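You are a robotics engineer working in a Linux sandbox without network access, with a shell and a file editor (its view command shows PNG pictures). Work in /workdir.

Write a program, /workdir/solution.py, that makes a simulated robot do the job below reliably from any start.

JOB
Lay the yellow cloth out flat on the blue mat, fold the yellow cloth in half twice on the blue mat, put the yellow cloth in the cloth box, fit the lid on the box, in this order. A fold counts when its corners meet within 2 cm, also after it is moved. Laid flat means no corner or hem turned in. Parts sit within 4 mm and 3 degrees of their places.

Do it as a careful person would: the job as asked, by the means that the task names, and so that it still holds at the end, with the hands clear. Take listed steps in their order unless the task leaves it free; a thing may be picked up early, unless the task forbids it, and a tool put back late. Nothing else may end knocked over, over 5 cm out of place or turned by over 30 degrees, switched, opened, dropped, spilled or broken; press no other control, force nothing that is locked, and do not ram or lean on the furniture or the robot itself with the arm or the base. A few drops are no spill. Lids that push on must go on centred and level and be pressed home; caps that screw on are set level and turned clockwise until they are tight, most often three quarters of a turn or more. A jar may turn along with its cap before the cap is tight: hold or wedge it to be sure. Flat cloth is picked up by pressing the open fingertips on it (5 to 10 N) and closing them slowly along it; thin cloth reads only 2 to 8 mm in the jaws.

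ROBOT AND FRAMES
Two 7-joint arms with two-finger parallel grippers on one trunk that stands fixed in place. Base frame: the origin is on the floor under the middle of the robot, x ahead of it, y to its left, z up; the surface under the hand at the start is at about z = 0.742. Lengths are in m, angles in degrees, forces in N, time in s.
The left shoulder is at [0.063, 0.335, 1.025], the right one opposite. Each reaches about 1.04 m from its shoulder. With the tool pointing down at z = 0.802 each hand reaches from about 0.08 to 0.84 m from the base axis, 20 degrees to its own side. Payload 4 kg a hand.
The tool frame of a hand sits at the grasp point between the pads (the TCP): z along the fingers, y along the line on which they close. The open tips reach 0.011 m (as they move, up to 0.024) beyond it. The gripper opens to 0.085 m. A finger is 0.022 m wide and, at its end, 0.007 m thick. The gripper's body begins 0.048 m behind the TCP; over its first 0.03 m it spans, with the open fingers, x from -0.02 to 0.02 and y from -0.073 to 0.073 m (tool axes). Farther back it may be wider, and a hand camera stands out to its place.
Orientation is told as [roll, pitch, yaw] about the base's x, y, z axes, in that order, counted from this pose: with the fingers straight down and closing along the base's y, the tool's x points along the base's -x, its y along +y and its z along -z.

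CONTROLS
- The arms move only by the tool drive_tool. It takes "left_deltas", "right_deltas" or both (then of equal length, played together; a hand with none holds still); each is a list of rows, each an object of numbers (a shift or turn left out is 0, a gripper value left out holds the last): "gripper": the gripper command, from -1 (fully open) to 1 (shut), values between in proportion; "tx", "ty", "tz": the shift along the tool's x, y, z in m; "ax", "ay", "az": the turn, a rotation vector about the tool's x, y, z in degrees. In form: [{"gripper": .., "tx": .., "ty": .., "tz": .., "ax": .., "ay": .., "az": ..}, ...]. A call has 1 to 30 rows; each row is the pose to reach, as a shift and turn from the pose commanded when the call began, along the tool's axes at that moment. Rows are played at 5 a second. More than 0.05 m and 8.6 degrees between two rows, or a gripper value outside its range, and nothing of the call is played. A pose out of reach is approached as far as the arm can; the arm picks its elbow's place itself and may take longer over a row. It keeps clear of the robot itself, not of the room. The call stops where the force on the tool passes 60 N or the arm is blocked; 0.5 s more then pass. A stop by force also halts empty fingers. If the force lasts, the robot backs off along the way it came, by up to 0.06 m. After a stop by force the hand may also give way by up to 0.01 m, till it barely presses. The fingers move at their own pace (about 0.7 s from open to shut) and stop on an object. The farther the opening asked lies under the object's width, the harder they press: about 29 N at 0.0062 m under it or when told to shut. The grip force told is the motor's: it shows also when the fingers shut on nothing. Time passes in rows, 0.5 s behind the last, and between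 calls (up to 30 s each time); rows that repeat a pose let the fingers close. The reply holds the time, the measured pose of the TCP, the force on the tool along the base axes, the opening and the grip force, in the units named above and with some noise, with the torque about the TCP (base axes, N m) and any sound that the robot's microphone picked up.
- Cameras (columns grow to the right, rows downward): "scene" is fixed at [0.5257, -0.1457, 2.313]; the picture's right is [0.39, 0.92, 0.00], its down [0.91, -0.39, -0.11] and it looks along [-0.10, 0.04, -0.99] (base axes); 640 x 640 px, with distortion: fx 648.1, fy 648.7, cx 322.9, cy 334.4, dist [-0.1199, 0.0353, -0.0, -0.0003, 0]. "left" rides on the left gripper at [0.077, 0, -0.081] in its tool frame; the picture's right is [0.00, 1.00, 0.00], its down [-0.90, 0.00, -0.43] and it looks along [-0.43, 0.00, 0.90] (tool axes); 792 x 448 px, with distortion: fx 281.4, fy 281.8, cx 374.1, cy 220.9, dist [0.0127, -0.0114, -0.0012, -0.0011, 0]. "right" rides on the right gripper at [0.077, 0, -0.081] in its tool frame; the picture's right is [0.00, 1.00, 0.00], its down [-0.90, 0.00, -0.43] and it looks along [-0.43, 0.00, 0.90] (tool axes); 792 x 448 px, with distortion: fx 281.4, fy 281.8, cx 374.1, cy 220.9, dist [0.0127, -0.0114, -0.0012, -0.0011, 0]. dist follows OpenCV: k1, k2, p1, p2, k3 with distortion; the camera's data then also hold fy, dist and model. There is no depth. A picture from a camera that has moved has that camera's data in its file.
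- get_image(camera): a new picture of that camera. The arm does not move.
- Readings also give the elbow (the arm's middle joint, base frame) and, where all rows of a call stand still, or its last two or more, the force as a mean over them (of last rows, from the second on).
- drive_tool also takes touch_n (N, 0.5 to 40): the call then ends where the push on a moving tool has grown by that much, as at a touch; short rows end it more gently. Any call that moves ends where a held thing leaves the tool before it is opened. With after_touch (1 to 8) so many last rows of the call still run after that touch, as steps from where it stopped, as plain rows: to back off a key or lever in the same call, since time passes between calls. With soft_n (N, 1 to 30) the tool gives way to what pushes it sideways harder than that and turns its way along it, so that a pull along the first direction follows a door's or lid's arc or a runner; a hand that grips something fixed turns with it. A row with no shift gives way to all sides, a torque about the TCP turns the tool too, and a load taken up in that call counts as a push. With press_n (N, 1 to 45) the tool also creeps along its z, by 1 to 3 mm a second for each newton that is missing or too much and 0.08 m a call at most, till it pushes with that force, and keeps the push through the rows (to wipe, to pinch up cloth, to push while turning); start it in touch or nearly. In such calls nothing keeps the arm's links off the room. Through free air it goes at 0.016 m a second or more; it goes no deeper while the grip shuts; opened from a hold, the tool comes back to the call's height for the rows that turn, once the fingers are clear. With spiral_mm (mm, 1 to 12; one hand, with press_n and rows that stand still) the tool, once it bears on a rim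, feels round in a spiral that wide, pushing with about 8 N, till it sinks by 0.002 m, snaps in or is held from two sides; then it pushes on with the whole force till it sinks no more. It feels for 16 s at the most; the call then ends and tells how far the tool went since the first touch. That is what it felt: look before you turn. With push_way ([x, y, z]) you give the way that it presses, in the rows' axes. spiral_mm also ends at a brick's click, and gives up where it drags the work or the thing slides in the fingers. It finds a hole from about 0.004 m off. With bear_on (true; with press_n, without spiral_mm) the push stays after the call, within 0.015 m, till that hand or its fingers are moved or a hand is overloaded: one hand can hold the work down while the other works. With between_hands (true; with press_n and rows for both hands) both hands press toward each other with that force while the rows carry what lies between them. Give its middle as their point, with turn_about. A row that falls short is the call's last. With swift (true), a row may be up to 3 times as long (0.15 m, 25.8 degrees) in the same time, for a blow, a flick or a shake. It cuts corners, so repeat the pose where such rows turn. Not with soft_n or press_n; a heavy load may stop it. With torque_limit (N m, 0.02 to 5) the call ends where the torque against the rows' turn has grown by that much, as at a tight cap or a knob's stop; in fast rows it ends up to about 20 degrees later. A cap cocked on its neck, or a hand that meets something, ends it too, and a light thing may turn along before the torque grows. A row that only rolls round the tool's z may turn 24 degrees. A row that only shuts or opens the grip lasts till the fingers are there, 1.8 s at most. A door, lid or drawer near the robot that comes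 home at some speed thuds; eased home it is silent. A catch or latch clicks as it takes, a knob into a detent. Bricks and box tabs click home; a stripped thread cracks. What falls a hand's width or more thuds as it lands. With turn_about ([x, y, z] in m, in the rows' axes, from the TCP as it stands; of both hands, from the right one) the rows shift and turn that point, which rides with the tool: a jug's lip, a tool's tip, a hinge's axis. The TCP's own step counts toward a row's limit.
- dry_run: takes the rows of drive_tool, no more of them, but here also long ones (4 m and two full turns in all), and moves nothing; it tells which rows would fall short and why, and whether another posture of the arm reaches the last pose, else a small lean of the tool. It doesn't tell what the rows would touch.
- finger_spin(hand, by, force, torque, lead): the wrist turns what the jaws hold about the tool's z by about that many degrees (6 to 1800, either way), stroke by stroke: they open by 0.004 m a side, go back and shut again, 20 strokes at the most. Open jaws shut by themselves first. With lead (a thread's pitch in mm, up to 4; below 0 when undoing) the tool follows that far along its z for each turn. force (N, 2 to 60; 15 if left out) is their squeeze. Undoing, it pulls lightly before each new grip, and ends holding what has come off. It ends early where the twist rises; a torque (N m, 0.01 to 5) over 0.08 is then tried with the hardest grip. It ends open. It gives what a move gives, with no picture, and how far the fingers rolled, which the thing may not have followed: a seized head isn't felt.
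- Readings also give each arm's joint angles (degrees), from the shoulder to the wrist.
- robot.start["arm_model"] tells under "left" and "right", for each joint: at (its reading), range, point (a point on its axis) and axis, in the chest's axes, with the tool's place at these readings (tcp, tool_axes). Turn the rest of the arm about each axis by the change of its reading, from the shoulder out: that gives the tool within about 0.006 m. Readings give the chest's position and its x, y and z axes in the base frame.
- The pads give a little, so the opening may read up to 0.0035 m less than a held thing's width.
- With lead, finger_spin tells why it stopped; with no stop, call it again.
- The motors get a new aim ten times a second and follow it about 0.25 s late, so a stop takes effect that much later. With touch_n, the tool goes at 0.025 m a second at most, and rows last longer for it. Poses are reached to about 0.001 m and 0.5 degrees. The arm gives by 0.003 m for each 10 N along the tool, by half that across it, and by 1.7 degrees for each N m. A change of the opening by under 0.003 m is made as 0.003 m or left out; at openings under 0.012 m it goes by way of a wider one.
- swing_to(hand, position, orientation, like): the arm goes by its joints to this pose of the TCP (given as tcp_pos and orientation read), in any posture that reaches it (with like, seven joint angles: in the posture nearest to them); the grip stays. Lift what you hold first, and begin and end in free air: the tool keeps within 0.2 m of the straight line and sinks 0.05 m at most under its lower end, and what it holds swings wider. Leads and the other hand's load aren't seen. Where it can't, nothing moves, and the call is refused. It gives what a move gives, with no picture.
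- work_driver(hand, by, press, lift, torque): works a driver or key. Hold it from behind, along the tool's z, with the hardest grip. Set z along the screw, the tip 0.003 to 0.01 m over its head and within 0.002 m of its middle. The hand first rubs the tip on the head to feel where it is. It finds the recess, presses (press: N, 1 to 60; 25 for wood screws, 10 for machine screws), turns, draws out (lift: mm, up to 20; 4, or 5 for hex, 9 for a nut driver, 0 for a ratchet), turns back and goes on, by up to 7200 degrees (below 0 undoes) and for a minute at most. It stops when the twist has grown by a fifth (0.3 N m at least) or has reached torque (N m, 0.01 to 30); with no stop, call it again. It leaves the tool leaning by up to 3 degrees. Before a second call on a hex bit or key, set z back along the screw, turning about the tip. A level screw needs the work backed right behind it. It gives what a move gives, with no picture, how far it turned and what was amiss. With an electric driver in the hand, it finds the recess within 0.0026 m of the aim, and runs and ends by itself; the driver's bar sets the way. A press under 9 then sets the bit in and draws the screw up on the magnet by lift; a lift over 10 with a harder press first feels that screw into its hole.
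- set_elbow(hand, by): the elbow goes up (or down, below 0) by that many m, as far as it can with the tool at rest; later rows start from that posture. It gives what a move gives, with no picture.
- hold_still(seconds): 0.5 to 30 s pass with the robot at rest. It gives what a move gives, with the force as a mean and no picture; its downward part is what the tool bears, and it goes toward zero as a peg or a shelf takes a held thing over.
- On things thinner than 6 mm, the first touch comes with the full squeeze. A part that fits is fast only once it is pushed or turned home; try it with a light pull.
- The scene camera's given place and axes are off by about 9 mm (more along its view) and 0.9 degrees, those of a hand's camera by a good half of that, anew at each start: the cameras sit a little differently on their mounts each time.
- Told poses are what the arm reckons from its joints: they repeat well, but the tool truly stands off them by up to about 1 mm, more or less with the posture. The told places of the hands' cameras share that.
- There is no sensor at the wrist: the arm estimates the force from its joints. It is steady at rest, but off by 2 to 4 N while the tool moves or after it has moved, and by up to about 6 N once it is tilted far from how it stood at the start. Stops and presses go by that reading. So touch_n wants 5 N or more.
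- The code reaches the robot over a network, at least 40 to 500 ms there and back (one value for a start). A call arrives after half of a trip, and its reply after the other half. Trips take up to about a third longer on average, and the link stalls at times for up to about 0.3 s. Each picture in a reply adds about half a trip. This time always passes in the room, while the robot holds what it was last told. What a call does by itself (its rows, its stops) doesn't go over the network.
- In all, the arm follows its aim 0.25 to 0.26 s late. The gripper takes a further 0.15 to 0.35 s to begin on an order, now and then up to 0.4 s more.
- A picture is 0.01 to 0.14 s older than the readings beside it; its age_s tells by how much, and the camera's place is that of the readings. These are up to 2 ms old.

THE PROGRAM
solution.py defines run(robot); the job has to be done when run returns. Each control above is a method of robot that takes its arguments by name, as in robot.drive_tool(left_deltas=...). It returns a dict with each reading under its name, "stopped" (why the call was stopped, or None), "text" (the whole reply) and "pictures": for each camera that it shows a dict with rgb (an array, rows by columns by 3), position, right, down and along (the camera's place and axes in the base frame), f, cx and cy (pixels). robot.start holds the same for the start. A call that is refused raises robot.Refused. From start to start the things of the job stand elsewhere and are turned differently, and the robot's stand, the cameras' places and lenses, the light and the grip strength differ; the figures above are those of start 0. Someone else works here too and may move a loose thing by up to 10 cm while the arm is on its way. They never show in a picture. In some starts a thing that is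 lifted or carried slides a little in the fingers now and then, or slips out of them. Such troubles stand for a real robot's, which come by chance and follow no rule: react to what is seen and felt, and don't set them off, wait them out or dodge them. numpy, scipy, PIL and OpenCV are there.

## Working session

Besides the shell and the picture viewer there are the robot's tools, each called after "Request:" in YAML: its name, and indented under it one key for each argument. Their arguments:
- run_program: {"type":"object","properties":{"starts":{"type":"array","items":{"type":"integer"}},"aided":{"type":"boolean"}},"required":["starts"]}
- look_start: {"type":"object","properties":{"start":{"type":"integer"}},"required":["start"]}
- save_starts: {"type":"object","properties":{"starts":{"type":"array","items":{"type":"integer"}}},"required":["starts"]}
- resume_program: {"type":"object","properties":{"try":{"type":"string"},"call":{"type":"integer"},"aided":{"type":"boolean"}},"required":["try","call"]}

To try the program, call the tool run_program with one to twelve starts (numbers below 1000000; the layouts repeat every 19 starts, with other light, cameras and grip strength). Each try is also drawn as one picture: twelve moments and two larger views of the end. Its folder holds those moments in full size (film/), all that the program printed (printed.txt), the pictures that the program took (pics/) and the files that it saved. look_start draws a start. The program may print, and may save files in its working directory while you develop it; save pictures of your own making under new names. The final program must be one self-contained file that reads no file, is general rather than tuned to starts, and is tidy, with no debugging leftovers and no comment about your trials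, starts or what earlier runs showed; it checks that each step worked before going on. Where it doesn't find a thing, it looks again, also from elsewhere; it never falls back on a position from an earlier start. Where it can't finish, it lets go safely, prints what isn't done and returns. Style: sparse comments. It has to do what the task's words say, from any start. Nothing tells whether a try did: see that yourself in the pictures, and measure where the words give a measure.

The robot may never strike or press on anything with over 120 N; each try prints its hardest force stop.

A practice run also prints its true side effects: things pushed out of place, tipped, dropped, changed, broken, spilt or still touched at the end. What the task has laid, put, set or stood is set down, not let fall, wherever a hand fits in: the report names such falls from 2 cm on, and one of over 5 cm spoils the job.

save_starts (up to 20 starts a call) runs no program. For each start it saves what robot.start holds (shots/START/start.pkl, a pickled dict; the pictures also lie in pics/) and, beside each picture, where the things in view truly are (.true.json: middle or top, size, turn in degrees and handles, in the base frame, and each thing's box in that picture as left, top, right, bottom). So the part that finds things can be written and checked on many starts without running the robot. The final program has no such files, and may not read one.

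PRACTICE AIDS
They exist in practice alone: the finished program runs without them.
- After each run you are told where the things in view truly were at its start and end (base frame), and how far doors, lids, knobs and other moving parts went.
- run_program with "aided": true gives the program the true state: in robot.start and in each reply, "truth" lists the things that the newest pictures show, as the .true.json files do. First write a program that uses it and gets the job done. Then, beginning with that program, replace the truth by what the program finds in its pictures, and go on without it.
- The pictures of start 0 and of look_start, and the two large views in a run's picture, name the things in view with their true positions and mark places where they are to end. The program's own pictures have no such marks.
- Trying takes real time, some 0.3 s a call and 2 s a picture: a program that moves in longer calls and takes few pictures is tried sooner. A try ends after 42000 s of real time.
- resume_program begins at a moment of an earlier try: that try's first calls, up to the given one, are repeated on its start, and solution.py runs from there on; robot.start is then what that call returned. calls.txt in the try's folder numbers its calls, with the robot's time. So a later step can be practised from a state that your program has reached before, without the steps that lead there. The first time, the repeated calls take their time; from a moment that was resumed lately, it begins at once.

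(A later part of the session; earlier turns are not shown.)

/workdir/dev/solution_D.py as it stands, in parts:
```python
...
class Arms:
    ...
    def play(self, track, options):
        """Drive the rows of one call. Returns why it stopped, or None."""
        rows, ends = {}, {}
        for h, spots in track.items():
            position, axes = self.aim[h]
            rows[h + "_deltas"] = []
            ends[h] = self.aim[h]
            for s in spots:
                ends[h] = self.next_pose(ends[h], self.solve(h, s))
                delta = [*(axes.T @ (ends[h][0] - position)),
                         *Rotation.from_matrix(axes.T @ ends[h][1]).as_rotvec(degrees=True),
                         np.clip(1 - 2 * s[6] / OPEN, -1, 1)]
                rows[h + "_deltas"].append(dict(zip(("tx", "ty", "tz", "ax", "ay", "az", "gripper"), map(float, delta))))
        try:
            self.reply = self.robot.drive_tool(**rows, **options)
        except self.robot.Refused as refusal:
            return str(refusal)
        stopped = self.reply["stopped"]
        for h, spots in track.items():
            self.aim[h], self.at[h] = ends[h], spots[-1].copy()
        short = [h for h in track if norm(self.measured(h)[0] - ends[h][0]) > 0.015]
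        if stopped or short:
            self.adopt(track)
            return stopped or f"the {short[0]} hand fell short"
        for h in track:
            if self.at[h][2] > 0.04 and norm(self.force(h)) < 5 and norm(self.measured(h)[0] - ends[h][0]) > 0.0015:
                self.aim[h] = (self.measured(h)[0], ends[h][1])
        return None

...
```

```bash
cd /workdir; cp dev/solution_D.py solution.py; cat src/e_spread.py; sed -n 1,68p src/d_cloth.py; sed -n 90,200p src/d_cloth.py
```

```text
    # ------------------------------------------------------------ laying the cloth flat

    def lay(self):
        """Lift the cloth, draw it taut and drag it down over the mat.

        What comes down as a whole sheet is drawn on till the held hem is past the table's edge, where its pleat can drop out."""
        way, least = unit(self.arms.at["left"][:2] - self.arms.at["right"][:2]), min(0.17, self.gap())

        def aloft(gap):
            return {h: spot([-0.03, self.middle] + SIDE[h] * way * gap / 2, 0.37) for h in HANDS}

        self.move_pair([{h: self.rise(h, 0.1) for h in HANDS}, aloft(max(least, self.gap() - 0.01))])
        if way[1] < 0.9:
            self.move_pair([aloft(0.34)], 0.004, touch_n=5)
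        self.move_pair([self.pair(0.06, 0.37, np.clip(self.gap() - 0.01, least, 0.27))])
        self.move_pair([self.pair(0.06, 0.37, 0.42)], 0.004, touch_n=5)
        gap = self.gap() - 0.005
        dbg("gap", gap, self.held); _A[0] = 0; snap(self, "taut")  #DBG
        self.move_pair([self.pair(x, z, gap) for x, z in [(0.14, 0.37)] * 4 + [(0.135, 0.31), (-0.1, 0.13)]], 0.025)
        whole = gap > 0.24 and self.covers((0.065, self.middle - 0.14), (0.105, self.middle + 0.14))
        self.move_pair([self.pair(TABLE_EDGE + (-0.035 if whole else 0.05), 0.025, gap)], 0.025)
        self.unhand(HANDS)

    def covers(self, low, high):
        share = Grid(low, high, 0.004).share([self.look(h) for h in HANDS], is_yellow)
        dbg("WHOLE", "%.2f %.2f" % (np.nanmean(share), np.isfinite(share).mean())); dbg_truth(self.frame)  #DBG
        return np.nansum(share) > 0.8 * max(np.isfinite(share).sum(), share.size / 3)

    @staticmethod
    def side_tips(shape, held):
        """Places on the sides of the drawn-out cloth, first those that stick out most."""
        distance = norm(shape.outline - held)
        aside = across(unit(shape.outline[np.argmax(distance)] - held))
        flank = sorted(shape.outline[abs(distance - 0.26) < 0.03], key=lambda xy: xy @ aside)
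        tips = [c for c in shape.corners() if 0.19 < norm(c.xy - held) < 0.35] + [shape.hem_near(xy) for xy in flank[:1] + flank[-1:]]
        return sorted(tips, key=lambda c: -abs((c.xy - held) @ aside) - 0.15 * c.score)

    def open_out(self, shape):
        """Draw the cloth out by one corner, then lay it from that corner and one of its sides."""
        options = [(c, hold) for c in shape.corners() for hold in self.holds("left", c)[:1]]
        if not options:
            return self.fetch(shape)
        corner, hold = max(options, key=lambda option: option[0].score + 2 * norm(option[0].xy - shape.centre))
        self.park("right")
        self.pinch({"left": corner}, {"left": hold})
        self.trail("left")
        self.move(left=spot(tilt=(0, 22)))
        left = self.arms.at["left"]
        for corner in self.side_tips(self.survey_with("right"), left[:2]):
            for hold in self.holds("right", corner, left[:2])[:6]:
                if self.arms.clearance({"left": left, "right": self.over(corner, hold)}) > 0:
                    dbg("pick", corner.xy, corner.score, hold)  #DBG
                    self.pinch({"right": corner}, {"right": hold})
                    return self.lay()
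        self.unhand(["left"])

    def fetch(self, shape):
        """Pinch the cloth where it is easiest to reach, also in the box, and bring it to the middle of the mat."""
        room = np.minimum(cv2.distanceTransform(shape.mask.astype(np.uint8), cv2.DIST_L2, 3) * shape.grid.cell, 0.035)
        ease = np.minimum(room, abs(self.box.distance(shape.grid.xy)) - 0.015) - 0.02 * norm(shape.grid.xy - [-0.08, self.middle])
        xy = shape.grid.xy[np.unravel_index(np.argmax(ease), ease.shape)]
        hand = "left" if xy[1] > self.middle else "right"
        self.park(OTHER[hand])
        self.travel({hand: spot(xy, 0.1, self.easy_yaw(hand, xy, 60), 0.05, (0, 0))}, 0.1)
        self.arms.move({hand: spot(z=-0.018)}, 0.004, touch_n=6)
        self.held[hand] = self.arms.at[hand][3]
        self.slide_fingers({hand: 0}, 0.003)
        self.move(0.03, **{hand: spot(z=0.36)})
        self.trail(hand)
        self.unhand([hand])

    def hem_to_lift(self, shape, near):
        """The ends of the best stretch of hem that begins at a square corner, and their holds; None if none shows.

        near: whether a near hem is better than a far one."""
        corners = [c for c in shape.corners() if c.score > (HEM if shape.cover > 0.45 else SQUARE)]
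        pairs = list(permutations(corners, 2))
        pairs += [pair for c in corners if c.score > SQUARE for end in shape.hem_ends(c) for pair in permutations((c, end))]
        options = []
        for left, right in pairs:
            length, along = norm(left.xy - right.xy), unit(left.xy - right.xy)
            inner = across(along) * np.sign((shape.centre - left.xy) @ across(along))
            facing = min(left.inward @ unit(inner - along), right.inward @ unit(inner + along)) > 0.88
            if 0.21 < length < 0.37 and along[1] > -0.3 and facing:
                ends = {"left": left, "right": right}
                if holds := self.two_holds(ends):
                    ease = np.mean([c.score + (-1 if near else 1) * c.xy[0] - holds[h].cost / 600 for h, c in ends.items()])
                    options.append((2 * length + 0.2 * (length > 0.34) + ease, ends, holds))
        return max(options, key=lambda option: option[0])[1:] if options else None

    @staticmethod
    def far_corners(shape):
        """The two far corners by hand, if the cloth lies as a sheet and hangs over the table's edge."""
        slab = shape.rectangle()
        if shape.overhangs() and slab.size[0] > 0.22 and 0.28 < slab.size[1] < 0.39 and shape.cover * CLOTH ** 2 > 0.9 * slab.size.prod():
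            ways = {h: heading(slab.yaw + 45 * SIDE[h]) for h in HANDS}
            return {h: Corner(shape.outline[np.argmax(shape.outline @ way)], -way, 0.0) for h, way in ways.items()}
        return None

    def draw_in(self, corners):
        """Press the shut fingertips on the far corners and draw their hem taut and on, till the whole cloth is on the mat."""
        span = corners["left"].xy - corners["right"].xy
        width = min(norm(span) + 0.025, CLOTH + 0.002)
        places = {h: c.xy + 0.026 * c.inward for h, c in corners.items()}
        self.set_fingertips(places)
        self.move(0.01, **{h: [spot(z=self.arms.at[h][2] - 0.0012), spot(xy + SIDE[h] * unit(span) * (width - norm(span)) / 2),
                               spot(xy + [FAR_HEM, self.middle + SIDE[h] * width / 2] - corners[h].xy), spot()]
                           for h, xy in places.items()})
        self.move(0.02, **{h: spot(z=0.06) for h in HANDS})

    def set_fingertips(self, places):
        self.travel({h: spot(xy, 0.06, self.easy_yaw(h, xy, 10), 0, (0, 0)) for h, xy in places.items()})
        self.touch(places)

    def brush(self, corner):
        """Pin the cloth, sweep a turned-in tip outward with the shut fingers just clear of it, and press it flat."""
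        hand = "left" if corner.inward[1] < 0 else "right"
        pin = corner.xy + 0.25 * corner.inward - [0, 0.08 * SIDE[hand]]
        self.set_fingertips({OTHER[hand]: pin, hand: corner.xy + 0.07 * corner.inward})
        self.move(0.008, **{hand: [spot(z=self.arms.at[hand][2] + 0.003), spot(corner.xy + 0.012 * corner.inward)]})
        tr(self, "swept")  #DBG
        self.touch([hand])
        tr(self, "pressed")  #DBG
        self.move(0.02, **{h: spot(z=0.06) for h in HANDS})

    def spread(self, shape):
        """Work on the cloth till it lies flat."""
        lays = strokes = 0
        while self.arms.reply["clock"] < PATIENCE:
            ears, halved = [], not lays and shape.about_folded(1, 0.03)
            if shape.about_folded(0, 0.03):
                ears, lays = [c for c in shape.dog_ears() if c.inward[0] > 0 or shape.turned_up(c)], 1
            try:
                if self.box.distance(shape.centre) < 0.03:
                    self.fetch(shape)
                elif strokes < 2 and (far := self.far_corners(shape)):
                    dbg("STEP draw")  #DBG
                    strokes += 1
                    self.draw_in(far)
                elif strokes < 3 and ears:
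                    dbg("STEP brush")  #DBG
                    strokes += 1
                    self.brush(min(ears, key=lambda c: c.xy[0]))
                elif lays < (5 if shape.cover > 0.6 else 3) and (hem := self.hem_to_lift(shape, halved)):
                    dbg("STEP", "hem" if min(c.score for c in hem[0].values()) == HEM else "edge", "%.0f" % (100 * norm(hem[0]["left"].xy - hem[0]["right"].xy))); dbg([c.xy for c in hem[0].values()], hem[1])  #DBG
                    lays, strokes = lays + 1, 0
                    self.pinch(*hem)
                    self.lay()
                else:
                    dbg("STEP open")  #DBG
                    lays = strokes = 0
                    self.open_out(shape)
            except Trouble:
                dbg("TROUBLE", _sys.exc_info()[1])  #DBG
                self.let_go()
            shape = self.survey()
            if shape.folded(0):
                return shape
        raise Trouble("the cloth does not lie flat")

    # ------------------------------------------------------------ handling cloth

    @property
    def middle(self):
        """The y at which the cloth is laid: halfway between box and lid."""
        return (self.box.corners()[:, 1].max() + LID_PARK[1] - LID / 2) / 2

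    def survey(self):
        for x, apart in ((-0.09, 0.15), (-0.09, 0.18), (-0.05, 0.34)):
            places = {h: self.viewpoint(h, (x, self.middle + apart * SIDE[h]), 0.33) for h in HANDS}
            with suppress(Trouble):
                self.travel(places)
                for hand in filter(self.arms.awkward, HANDS):
                    with suppress(self.robot.Refused):
                        dbg("SWING", hand)  #DBG
                        self.arms.swing_home(hand)
                        self.travel({hand: places[hand]})
                shape = Shape([self.look(h) for h in HANDS]); dbg_shape(self, shape, "survey"); return shape  #DBG
                return Shape([self.look(h) for h in HANDS])
            self.stand_clear()
        raise Trouble("the cloth is not in sight")

    def survey_with(self, hand):
        views = []
        for y in (0.22, 0.04):
            self.travel({hand: self.viewpoint(hand, (-0.11, self.middle + SIDE[hand] * y), 0.33)})
            views.append(self.look(hand))
        shape = Shape(views[::-1]); dbg_shape(self, shape, "survey1"); return shape  #DBG
        return Shape(views)

    def holds(self, hand, corner, partner=None):
        """The pinches that close about along one of the corner's hems, the handiest first.

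        partner: where the other hand holds the cloth."""
        side, inward = SIDE[hand], bearing(corner.inward)
        toward = self.bearing_from_shoulder(hand, corner.xy + 0.04 * corner.inward)
        swing = wrap(-90 * side - (inward if partner is None else bearing(partner - corner.xy)), 360)
        options = []
        for quarter, skew in product(range(4), range(-40, 41, 10)):
            turn = (side * (inward + 45 + 90 * quarter + skew - toward) + 3) % 360 - 3
            yaw, along = toward + side * turn, 45 if quarter % 2 else -45
            inset = 0.048 * heading(inward + along) + 0.026 * heading(inward - along) if corner.score >= HEM else 0.03 * corner.inward
            xy = corner.xy + inset
            tilt = self.arms.level_tilt(hand, xy, yaw, 28) if turn < 280 and self.box.distance(xy) > 0.035 else None
            if tilt is None:
                continue
            camera = np.array([[0.1, 0.025, -0.11], [0.1, -0.025, -0.11]]) @ (self.arms.leaning(tilt) @ turn_z(yaw) @ DOWN).T
            carry = side * (yaw + swing) if partner is not None else 50 + wrap(side * (yaw + swing) - 50, 360)
            twist = abs(carry - np.clip(carry, 0, 100))
            if xy[0] + camera[:, 0].max() < SIGN_X and twist < 100:
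                cost = 2 * abs(skew) + norm(tilt) + twist + 0.6 * abs(carry - (90 if partner is not None else 45))
                options.append(Hold(yaw, tilt, inset, side * carry, cost))
        return sorted(options, key=lambda hold: hold.cost)

    def two_holds(self, corners):
        """The handiest pinches, by hand, that leave each other room; None if there are none."""
        pairs = product(*(self.holds(h, corners[h], corners[OTHER[h]].xy)[:14] for h in HANDS))
        for pair in sorted(pairs, key=lambda pair: pair[0].cost + pair[1].cost):
            holds = dict(zip(HANDS, pair))
            if self.arms.clearance({h: self.over(corners[h], holds[h]) for h in HANDS}) > 0.005:
                return holds
        return None

    @staticmethod
    def over(corner, hold, z=0.09, grip=OPEN):
        return spot(corner.xy + hold.inset, z, hold.yaw, grip, hold.tilt)

        self.move(**paths)

    def pinch_here(self, hands, press, still=0, inward=None):
        """Press the open fingertips on the cloth, shut them and lift a little. Returns the hands that got nothing."""
        arms = self.arms
        self.touch(hands)
        self.held.update({h: arms.at[h][3] for h in hands})
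        with suppress(Slipped):
            self.slide_fingers(dict.fromkeys(hands, 0), press, still, inward)
        dbg("SHUT", *[f"{h[0]}:{arms.width(h) * 1000:.1f}/{arms.squeeze(h):.0f}" for h in hands])  #DBG
        lift = [spot(z=0.015, grip=0), spot()]
        paths = {h: lift for h in hands}
        anew = {h: [spot(z=arms.at[h][2] + 0.001), spot(grip=0.014), spot(), spot(grip=0), spot(), *lift] for h in hands}
        for _ in range(3):
            with suppress(Slipped):
                self.move(0.01, **paths)
            dbg("GRIP", _, *[f"{h[0]}:{arms.width(h) * 1000:.1f}/{arms.squeeze(h):.0f}" for h in paths])  #DBG
            paths = {h: anew[h] for h in hands if arms.width(h) > 0.0007 and (arms.squeeze(h) < 8 or arms.width(h) > 0.006)}
            if not paths:
                break
        empty = [h for h in hands if arms.width(h) < 0.0007]
        if empty: dbg("MISS", empty)  #DBG
        for h in empty:
            del self.held[h]
        return empty

    def corner_under(self, hand, corner):
        """The corner as it is seen from close by."""
        near = Shape([self.look(hand)])
        seen = (corner.score > SQUARE and near.square_corner(corner)
                or min(near.corners(0.04) + [near.hem_near(corner.xy)], key=lambda c: norm(c.xy - corner.xy) - 0.02 * (c.score > 0)))
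        dbg_map("close", self, near.views, [seen.xy, corner.xy], [near.outline]); dbg("close", hand, corner.xy, seen.xy, round(seen.score, 2))  #DBG
        if norm(seen.xy - corner.xy) > 0.025 or seen.inward @ corner.inward < (0.5 if seen.score else 0):
            raise Trouble("the cloth is no longer where it was seen")
        return Corner(seen.xy, corner.inward, corner.score)

    def pinch(self, corners, holds):
        """Pinch up the top layer at these corners."""
        for attempt in range(3):
            self.travel({h: self.over(c, holds[h]) for h, c in corners.items()})
            corners = {h: self.corner_under(h, c) for h, c in corners.items()}
            self.move(0.03, **{h: self.over(c, holds[h], 0.05, PINCH + 0.004 * attempt) for h, c in corners.items()})
            empty = self.pinch_here(corners, 0.0025 + 0.0007 * attempt)
            self.held.update({h: holds[h].carry for h in corners if h not in empty})
            if not empty:
                return
            corners = {h: Corner(corners[h].xy, corners[h].inward, 0.5) for h in empty}
        raise Trouble("the cloth could not be pinched")

    def check_holds(self):
        for hand in self.held:
            if self.arms.width(hand) < 0.0004:
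                raise Trouble(f"the {hand} hand has lost the cloth")

    def release(self, width):
        """Set the pinched cloth down and draw the pleat out with the opening fingers."""
        hands = list(self.held)
        self.touch(hands)
        self.slide_fingers(dict.fromkeys(hands, width), 0.0018)
        self.held = {}
        self.move(0.02, **{h: spot(z=0.06) for h in hands})

    def unhand(self, hands):
        self.held = {h: yaw for h, yaw in self.held.items() if h not in hands}
        self.move(0.025, **{h: [spot(grip=max(0.055, self.arms.at[h][6])), spot(), self.rise(h, 0.08)] for h in hands})

    def holding(self, hand, x, aside, z, lean=0):
        """A waypoint on the hand's own side at which the held cloth leads toward the other hand."""
        side, xy = SIDE[hand], np.array([x, self.middle + SIDE[hand] * aside])
        return spot(xy, z, side * np.clip(side * self.held[hand], side * self.easy_yaw(hand, xy, 0), 100), None, (0, side * lean))

    def pair(self, x, z, gap):
        return {h: self.holding(h, x, gap / 2, z, np.clip(300 * (0.27 - gap), 0, 25)) for h in HANDS}

    def move_pair(self, waypoints, step=0.03, **options):
        self.arms.move({h: [w[h] for w in waypoints] for h in HANDS}, step, **options)
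        self.check_holds()

    def gap(self):
        return norm(self.arms.tip("left") - self.arms.tip("right"))

    def trail(self, hand):
        """Hang the cloth from one hand and draw it out along the mat."""
        path = ((-0.02, -0.06, max(0.3, self.arms.at[hand][2])), (0.07, -0.19, 0.45), (0.06, -0.17, 0.44),
                (-0.04, 0.0, 0.29), (-0.135, 0.16, 0.11), (-0.17, 0.22, 0.025), (-0.17, 0.22, 0.015))
        self.move(0.03, **{hand: [self.rise(hand)] + [self.holding(hand, *point) for point in path]})
        self.check_holds()

    def let_go(self):
        """Bring whatever cloth the hands still hold down on the mat, and open them."""
        arms = self.arms
        for most in (2, 1, 1):
            with suppress(Trouble):
                held = [h for h in self.held if 0.0003 < arms.width(h) < 0.02][:most]
                self.held = {h: self.held[h] for h in held}
                for h in set(HANDS) - set(held):
                    self.open_hand(h, 0.055)
                    self.move(**{h: self.rise(h, 0.07)})
                astray = any(arms.at[h][2] > 0.06 or arms.at[h][0] < TABLE_EDGE + 0.045 for h in held)
                if astray and len(held) == 1:
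                    self.park(OTHER[held[0]])
                    self.trail(held[0])
                elif astray:
                    shift = [-0.05, self.middle] - np.mean([arms.at[h][:2] for h in held], 0)
                    self.move(0.025, **{h: [spot(arms.at[h][:2] + shift), spot(z=0.04)] for h in held})
                break
        for _ in range(3):
            with suppress(Trouble):
                return self.unhand(HANDS)
```

```bash
cd /workdir; cat dev/restate.py dev/rng.py; (timeout 200 python3 dev/restate.py 106_start127 106_start128 & timeout 200 python3 dev/restate.py 106_start133 106_start132; wait) 2>&1 | tail
```

```text
# rebuild state.json of an unaided run from its pictures; contact sheet of surveys
import sys; sys.path.insert(0,'/workdir/dev')
from off import *
import pickle
def pics(run):
    return [os.path.basename(p)[:-4] for p in sorted((p for p in glob.glob(f'/workdir/runs/{run}/pics/*.png') if '/000_' not in p),key=lambda p:int(os.path.basename(p).split('_')[0]))]
def load(run,name):
    p=json.load(open(f'/workdir/runs/{run}/pics/{name}.json')); p['rgb']=cv2.imread(f'/workdir/runs/{run}/pics/{name}.png')[...,::-1]; return p
def restate(run):
    if os.path.exists(f'/workdir/runs/{run}/state.json'): return
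    names=iter(pics(run))
    class R:
        start=pickle.load(open('/workdir/shots/%d/start.pkl'%(int(run.split('start')[1])%19),'rb'))
        class Refused(Exception): pass
        def get_image(self,camera):
            n=next(names); assert camera in n,(n,camera); return {'pictures':{camera:load(run,n)}}
    j=Job(R()); j.move=lambda *a,**k:None; j.arms.swing_home=lambda h:None
    j.get_ready()
    sl=lambda s:dict(centre=list(s.centre),yaw=s.yaw)
    json.dump({'20':dict(origin=j.frame.origin.tolist(),axes=j.frame.axes.tolist(),mounts={k:v.tolist() for k,v in j.mounts.items()},box=[list(j.box.centre),j.box.yaw],lid=[list(LID_PARK),j.box.yaw],middle=j.middle)},open(f'/workdir/runs/{run}/state.json','w'))
def surveys(run):
    P=pics(run); T=dict(zip(P,[(int(x.split()[0]),float(x.split()[1])) for x in open(f'/workdir/runs/{run}/calls.txt') if x[0].isdigit() and 'get_image' in x]))
    z=lambda n:json.load(open(f'/workdir/runs/{run}/pics/{n}.json'))['position'][2]
    for a,b in zip(P[12:],P[13:]):
        if 'left' in a and 'right' in b and int(b.split('_')[0])==int(a.split('_')[0])+1 and min(z(a),z(b))>1.12:
            yield a,b,T[b]
def sheet(run):
    restate(run); tiles=[]; lines=[]
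    g=Grid((-0.3,-0.26),(0.2,0.32),0.002)
    for a,b,t in surveys(run):
        vs=[view(run,a),view(run,b)]
        try:
            s=Shape(vs); r=s.rectangle()
            f=[k for k in range(3) if s.folded(k)]
            txt=f"{t[0]} {t[1]:.0f}s F{f}"; t2=f"{r.size[0]*1000:.0f}x{r.size[1]*1000:.0f} m{s.misfit(r)*1000:.0f} c{s.cover:.2f} e{len(s.dog_ears()) if s.cover>.9 else '-'}"
        except Trouble as e: txt=f'{t[0]} x none'; t2=''
        lines.append(txt+' '+t2)
        im=[v.sample(at_height(g.xy,0.002))[0] for v in vs]
        im=np.where((g.xy[...,1]>0.04)[...,None],im[0],im[1])[::-1,::-1,::-1].astype(np.uint8).copy()
        for k,x in enumerate((txt,t2)):
            cv2.putText(im,x,(3,14+14*k),0,0.45,(0,0,0),3); cv2.putText(im,x,(3,14+14*k),0,0.45,(255,255,255),1)
        tiles.append(im)
    n=6
    while len(tiles)%n: tiles.append(tiles[0]*0)
    cv2.imwrite(f'/workdir/loc/sheet_{run}.png',np.vstack([np.hstack(tiles[i:i+n]) for i in range(0,len(tiles),n)]))
    return run,lines
if __name__=='__main__':
    from multiprocessing import Pool
    for run,lines in Pool(2).map(sheet,sys.argv[1:]):
        print(run,len(lines),' '.join(l.split()[0]+l.split()[2] for l in lines).replace('F[]','').replace('[','').replace(']',''))
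# montage of the pictures of a run between two calls: RUN a b [scale] [cols]
import sys; sys.path.insert(0,'/workdir/dev')
from restate import *
run,a,b=sys.argv[1],int(sys.argv[2]),int(sys.argv[3]); sc=float(sys.argv[4]) if len(sys.argv)>4 else .7; n=int(sys.argv[5]) if len(sys.argv)>5 else 3
ks=[int(x.split()[0]) for x in open(f'/workdir/runs/{run}/calls.txt') if 'get_image' in x]
tiles=[]
for k,p in zip(ks[-len(pics(run)):],pics(run)):
    if a<=k<=b:
        im=cv2.resize(cv2.imread(f'/workdir/runs/{run}/pics/{p}.png'),None,fx=sc,fy=sc,interpolation=cv2.INTER_AREA)
        cv2.putText(im,f'{k} {p}',(4,18),0,.6,(0,0,255),2); tiles.append(im)
while len(tiles)%n: tiles.append(tiles[0]*0)
cv2.imwrite('/workdir/loc/rng.png',np.vstack([np.hstack(tiles[i:i+n]) for i in range(0,len(tiles),n)]))
106_start133 9 38 81 101 123 145 168 177 199 234
106_start132 6 38 70 90 99F0 115F1 148F2
106_start127 9 38 71 90 112 121 143 152F0 168F1 219
106_start128 17 38 71 106 127 136F0 152F1 185F2 218F2 259F2 277F2 295F2 313F2 349F2 367F2 385F2 403F2 421F2
```

View /workdir/loc/sheet_106_start128.png

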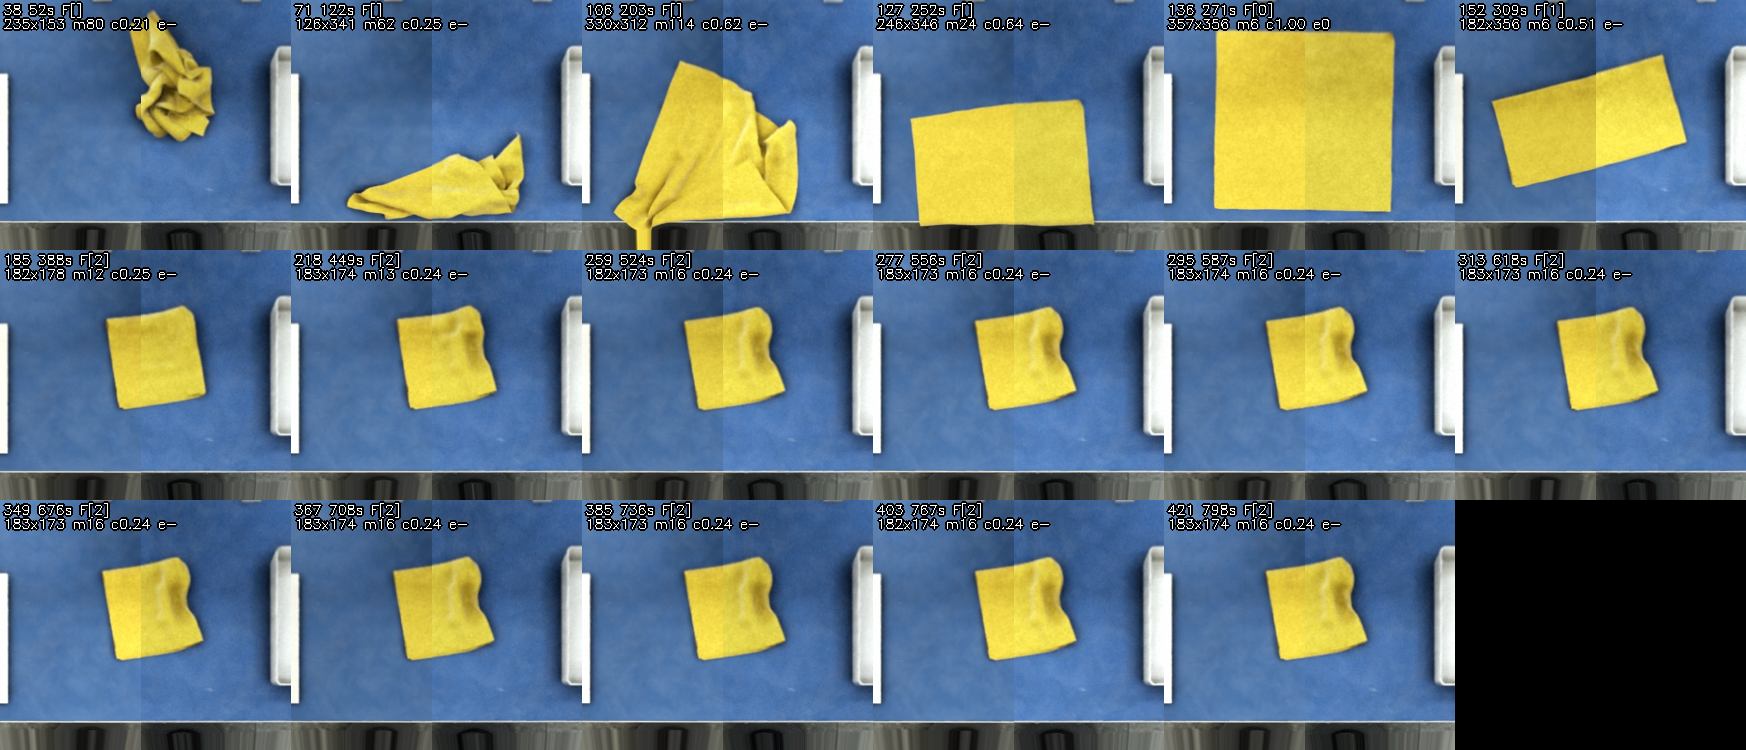

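View /workdir/loc/sheet_106_start127.png

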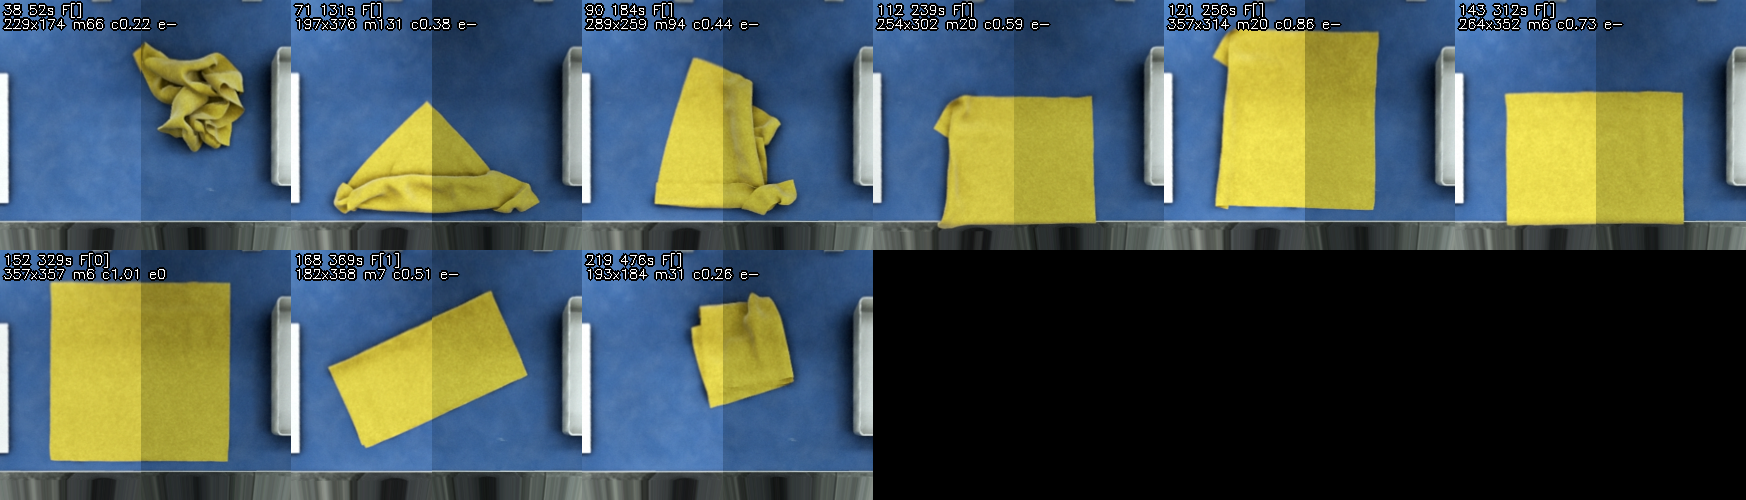

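View /workdir/loc/sheet_106_start133.png

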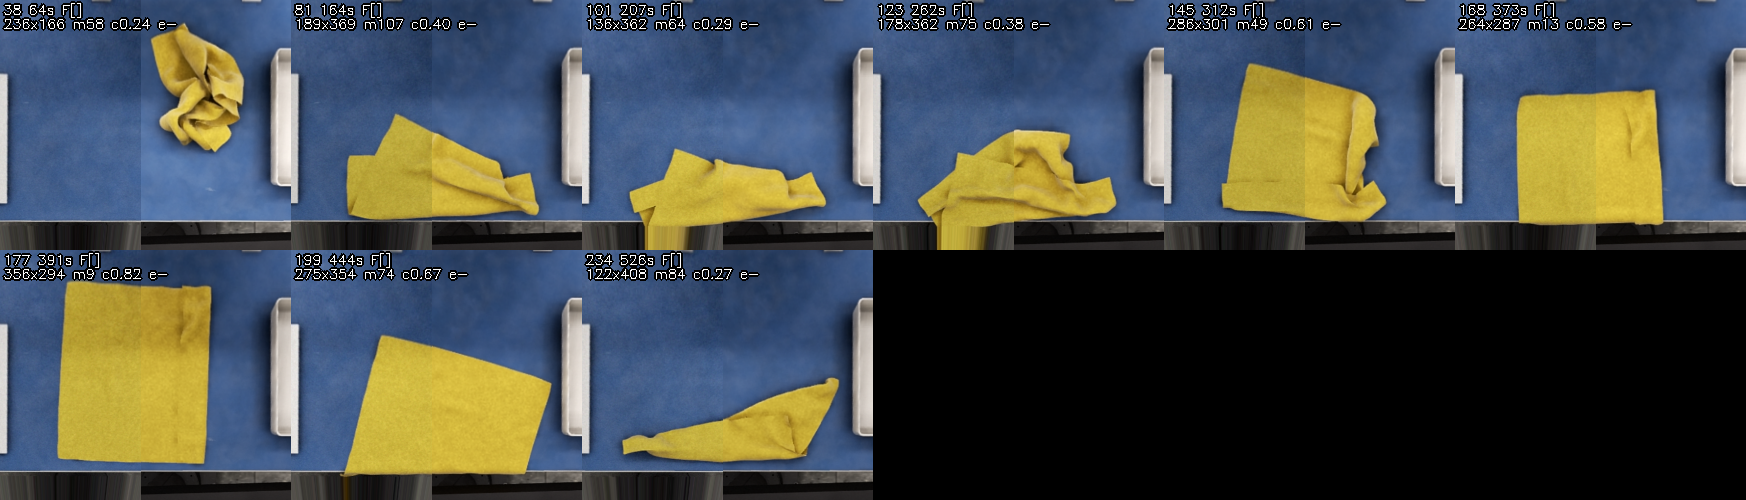

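```bash
cd /workdir; sed -n 185,320p runs/106_start128/calls.txt | tr '\n' ';' | sed 's/drive_tool/d/g; s/get_image/IMG/g'; echo; cat src/g_lid.py; sed -n 12,50p src/c_job.py; python3 dev/rng.py 106_start128 186 300 0.45 5
```

```text
185 387.9 s IMG;186 390.9 s d;187 393.3 s d;188 393.6 s IMG;189 397.4 s d;190 397.6 s IMG;191 404.3 s d;192 404.4 s IMG;193 405.9 s d;194 409.2 s d;195 410.0 s d;196 411.4 s d;197 414.2 s d;198 415.5 s d;199 416.4 s d;200 418.1 s d;201 421.2 s d;202 422.7 s d;203 424.5 s d;204 429.4 s d;205 429.7 s IMG;206 435.0 s d;207 435.2 s IMG;208 436.6 s d;209 437.5 s d;210 438.4 s d;211 439.4 s d;212 440.7 s d;213 445.8 s d;214 446.0 s IMG;215 446.4 s IMG;216 448.8 s d;217 448.9 s IMG;218 449.2 s IMG;219 451.5 s d;220 453.8 s d;221 454.0 s IMG;222 456.4 s d;223 457.7 s d;224 459.5 s d;225 461.0 s d;226 462.4 s d;227 463.5 s d;228 465.6 s d;229 465.8 s IMG;230 469.0 s d;231 469.2 s IMG;232 475.2 s d;233 475.4 s IMG;234 477.3 s d;235 480.6 s d;236 481.5 s d;237 482.9 s d;238 490.0 s d;239 491.8 s d;240 492.8 s d;241 494.5 s d;242 497.0 s d;243 498.4 s d;244 499.6 s d;245 504.4 s d;246 504.6 s IMG;247 509.7 s d;248 509.9 s IMG;249 511.3 s d;250 512.2 s d;251 513.1 s d;252 514.0 s d;253 515.3 s d;254 520.9 s d;255 521.1 s IMG;256 521.5 s IMG;257 523.9 s d;258 524.0 s IMG;259 524.4 s IMG;260 527.4 s d;261 529.8 s d;262 530.0 s IMG;263 533.8 s d;264 534.0 s IMG;265 540.8 s d;266 541.0 s IMG;267 542.6 s d;268 543.5 s d;269 544.4 s d;270 546.0 s d;271 547.3 s d;272 552.4 s d;273 552.6 s IMG;274 553.0 s IMG;275 555.4 s d;276 555.6 s IMG;277 555.9 s IMG;278 558.9 s d;279 561.4 s d;280 561.5 s IMG;281 565.3 s d;282 565.5 s IMG;283 572.2 s d;284 572.4 s IMG;285 573.9 s d;286 574.8 s d;287 575.6 s d;288 577.3 s d;289 578.5 s d;290 583.7 s d;291 583.9 s IMG;292 584.3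 s IMG;293 586.7 s d;294 586.9 s IMG;295 587.2 s IMG;296 589.4 s d;297 592.5 s d;298 592.7 s IMG;299 596.5 s d;300 596.7 s IMG;301 603.5 s d;302 603.7 s IMG;303 605.2 s d;304 606.2 s d;305 607.0 s d;306 607.9 s d;307 609.2 s d;308 614.3 s d;309 614.5 s IMG;310 614.9 s IMG;311 617.9 s d;312 618.0 s IMG;313 618.3 s IMG;314 621.6 s d;315 623.9 s d;316 624.0 s IMG;317 627.1 s d;318 627.3 s IMG;319 633.2 s d;320 633.4 s IMG;

    # ------------------------------------------------------------ box and lid

    def look_down(self, hand, xy):
        self.travel({hand: self.viewpoint(hand, xy, 0.27)}, 0.11)
        return self.look(hand)

    def measure_box(self):
        for aside in ((0, 0), (0.05, 0.05), (-0.03, -0.06)):
            view = self.look_down("right", self.box.centre + aside)
            box = locate_box([view], self.lid)
            if box and fit_slabs([(box, [view], whiteness, 0.15)])[0] > 0.6:
                self.box = box
                dbg("measure box", box.centre, box.yaw, box.size); dbg_truth(self.frame, "cloth box")  #DBG
                return
        raise Trouble("the box is not in sight")

    def find_knob(self, hand):
        """Look for the lid's knob from above; it may be on the mat or on the box."""
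        for xy in (self.lid.centre, np.array([-0.05, 0.3 * SIDE[hand]]), np.array([-0.05, self.middle])):
            knob = locate_knob(self.look_down(hand, xy))
            if knob is not None:
                self.lid.centre = knob
                dbg("find knob", knob); dbg_truth(self.frame, "box lid"); dbg_state(self)  #DBG
                return
        raise Trouble("the lid is not in sight")

    def knob_under(self, hand, top):
        """Where the knob is, seen from just above it."""
        grid = Grid(self.lid.centre - 0.11, self.lid.centre + 0.11, 0.001)
        view = self.look(hand)
        green = np.nan_to_num(grid.share([view], is_green, top)).astype(np.float32)
        alone = (cv2.filter2D(green, -1, disc(55, 40)) < 0.1) & (norm(grid.xy - self.lid.centre) < 0.06)
        fits = cv2.filter2D(green, -1, disc(16)) * alone
        if fits.max() < 0.8:
            raise Trouble("the lid is no longer where it was seen")
        places = grid.xy[fits > fits.max() - 0.03]
        return places[np.argmax(norm(places - view.pose()[0][:2]))]

    def take_lid(self, hand):
        """Grip the knob and lift the lid a little."""
        arms, xy = self.arms, self.lid.centre
        toward = self.bearing_from_shoulder(hand, xy)
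        yaws = [toward + SIDE[hand] * turn for turn in (75, 180)]
        stances = [(yaw, tilt) for yaw, tilt in ((yaw, arms.level_tilt(hand, xy, yaw)) for yaw in yaws) if tilt is not None]
        if not stances:
            raise Trouble("the lid is out of reach")
        yaw, tilt = min(stances, key=lambda stance: round(norm(stance[1]) / 8))
        top = KNOB_HEIGHT
        if self.box.distance(xy) < 0.7 * LID:
            self.travel({hand: spot(xy, 0.1, yaw, 0, tilt)}, 0.11)
            arms.move({hand: spot(z=top - 0.005)}, 0.005, touch_n=5)
            top = max(top, arms.tip(hand)[2])
        self.travel({hand: spot(xy, top + 0.05, yaw, OPEN, tilt)}, 0.11)
        for height in (0.02, 0.005):
            self.move(**{hand: spot(xy, top + height)})
            before, xy = xy, self.knob_under(hand, top)
            dbg("knob", xy, top)  #DBG
        if norm(xy - before) > 0.006:
            raise Trouble("the lid is no longer where it was seen")
        if arms.move({hand: [spot(xy), spot(z=top - KNOB_HEIGHT + KNOB_GRIP)]}, 0.005, touch_n=8):
            raise Trouble("the fingers met the knob")
        self.move(**{hand: spot(grip=0)})
        self.move(0.01, **{hand: spot(z=arms.at[hand][2] + 0.012)})
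        self.check_knob(hand)

    def check_knob(self, hand):
        self.lid.centre = self.arms.at[hand][:2].copy()
        if not 0.027 < self.arms.width(hand) < 0.036:
            raise Trouble("the knob is not in the fingers")

    def lid_waypoint(self, hand, xy, yaw):
        """Where the hand has to go so that the lid, as it now sits in the fingers, has this place and yaw."""
        view, at = self.look(hand), self.arms.at[hand]
        eye, z = view.pose()[0], at[2] - KNOB_GRIP + LID_HEIGHT
        grid = Grid(at[:2] - 0.25, at[:2] + 0.25, 0.004)
        guess = best_rectangle(grid, grid.share([view], is_pale, z), (LID, LID), range(-45, 45, 2), norm(grid.xy - at[:2]) < 0.005)
        lid = Slab(*guess[:2], LID, z, z)
        quality = fit_slabs([(lid, [view], whiteness, 0.15)])[0]
        slid = eye + (at_height(lid.centre, z) - eye) * LID / lid.size[0] - at_height(at[:2], z)
        slid *= quality > 0.6 and 0.005 < norm(slid) < 0.03
        self.lid_sag = -slid[2]
        dbg("held", lid.centre, lid.yaw, lid.size[0], quality, slid); dbg_truth(self.frame, "box lid")  #DBG
        turn = wrap(yaw - lid.yaw, 90)
        return spot(xy - slid[:2], yaw=at[3] + turn, tilt=turn_z(turn)[:2, :2] @ at[4:6])

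    def open_hand(self, hand, width=OPEN):
        """Open the hand; if it holds the lid, lower that first till it rests."""
        arms = self.arms
        if arms.at[hand][6] == 0 and arms.width(hand) > 0.02:
            arms.move({hand: spot(z=KNOB_GRIP - 0.004)}, 0.004, touch_n=6)
        self.move(**{hand: spot(grip=max(width, arms.at[hand][6]))})

    def carry_lid(self, xy):
        """Bring the lid to xy on the mat, square to the box."""
        for _ in range(5):
            hand = "left" if max(xy[1], self.lid.centre[1]) > self.middle + 0.1 else "right"
            with suppress(Trouble):
                self.park(OTHER[hand])
                self.take_lid(hand)
                self.move(0.025, **{hand: self.lid_waypoint(hand, xy, self.box.yaw)})
                self.check_knob(hand)
            self.open_hand(hand)
            self.find_knob(hand)
            if norm(self.lid.centre - xy) < 0.025:
                return
        raise Trouble("the lid could not be moved")

    def seat_lid(self):
        """Set the held lid into the box's mouth and press it home."""
        arms, box = self.arms, self.box
        above = KNOB_GRIP + BOX_HEIGHT + 0.014
        self.move(0.02, right=self.lid_waypoint("right", box.centre + unit(self.lid.centre - box.centre) * 0.3, box.yaw))
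        self.move(0.02, right=[spot(z=above + self.lid_sag), spot(box.centre)])
        for twist in (0, 0, 1, -1):
            self.check_knob("right")
            self.move(0.005, right=self.lid_waypoint("right", box.centre, box.yaw + twist))
            home = KNOB_GRIP + BOX_HEIGHT - LID_PLUG + self.lid_sag
            arms.move({"right": spot(z=home - 0.008)}, 0.003, touch_n=6)
            if arms.tip("right")[2] > home + 0.0028:
                arms.feel_round("right")
            dbg("seat", arms.tip("right"), home)  #DBG
            if arms.tip("right")[2] < home + 0.0028:
                arms.move({"right": spot(z=home - 0.012)}, 0.002, touch_n=15)
                return
            self.move(0.005, right=spot(z=above + self.lid_sag))
        self.move(0.005, right=self.lid_waypoint("right", box.centre, box.yaw))

    def lid_sits(self):
        """Press on two opposite corners of the lid and feel whether both are down on the rim."""
        heights = []
        for corner in self.box.corners()[::2]:
            xy = self.box.centre + 0.75 * (corner - self.box.centre)
            self.travel({"right": spot(xy, 0.1, self.easy_yaw("right", xy), 0, (0, 0))}, 0.1)
            self.move(right=spot(z=0.068))
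            self.arms.move({"right": spot(z=0.035)}, 0.002, touch_n=6)
            heights.append(self.arms.tip("right")[2] - (BOX_HEIGHT + LID_HEIGHT - LID_PLUG))
        dbg("heights", np.array(heights))  #DBG
        return -0.006 < min(heights) and max(heights) < 0.0008

    def fit_lid(self):
        for _ in range(3):
            self.carry_lid(np.array([-0.07, self.middle]))
            with suppress(Trouble):
                self.park("left")
                self.measure_box()
                self.take_lid("right")
                self.seat_lid()
            self.open_hand("right")
            self.find_knob("right")
            if norm(self.lid.centre - self.box.centre) < 0.025 and self.lid_sits():
                return
        raise Trouble("the lid does not sit on the box")
# How the hands lay a fold down: ahead and z. They drag it till its lowest layer has no slack.
FIRST_LAY = ((-0.16, 0.168), (-0.11, 0.152), (-0.03, 0.084), (0.02, 0.035), (0.065, 0.012))
SECOND_LAY = ((-0.165, 0.168), (-0.08, 0.149), (-0.005, 0.1), (0.045, 0.055), (0.078, 0.024), (0.11, 0.012))

# How the hand takes the cloth into the box: beside the box's middle, and z.
OVER_THE_RIM = ((0.15, 0.085), (0.09, 0.105), (0.03, 0.105), (0.01, 0.102), (-0.01, 0.09), (-0.04, 0.06), (-0.078, 0.02))

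# A pinch at a corner. inset: from the corner to the fingers. carry: the yaw at which the cloth leads to the other hand.
Hold = namedtuple("Hold", "yaw tilt inset carry cost")


class Job:
    def __init__(self, robot):
        self.robot, self.frame = robot, Frame()
        self.arms = Arms(robot, self.frame)
        self.mounts = {camera: np.zeros(6) for camera in ("scene",) + HANDS}
        self.lid = self.box = None
        self.lid_sag = 0.0
        self.held = {}
        self.done = 0

    def look(self, camera):
        picture = self.robot.get_image(camera=camera)["pictures"][camera]
        return View(picture, self.frame, self.mounts[camera], camera if camera in HANDS else None)

    def bearing_from_shoulder(self, hand, xy):
        return bearing(xy - self.frame.from_base(self.arms.shoulder[hand])[:2])

    def easy_yaw(self, hand, xy, spare=25):
        """A yaw near zero that the wrist takes over xy."""
        side = SIDE[hand]
        return side * max(0.0, side * self.bearing_from_shoulder(hand, xy) + spare)

    def move(self, step=0.045, **paths):
        self.arms.move(paths, step)

    def rise(self, hand, z=0.11):
        return spot(z=max(z, self.arms.at[hand][2]))
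```

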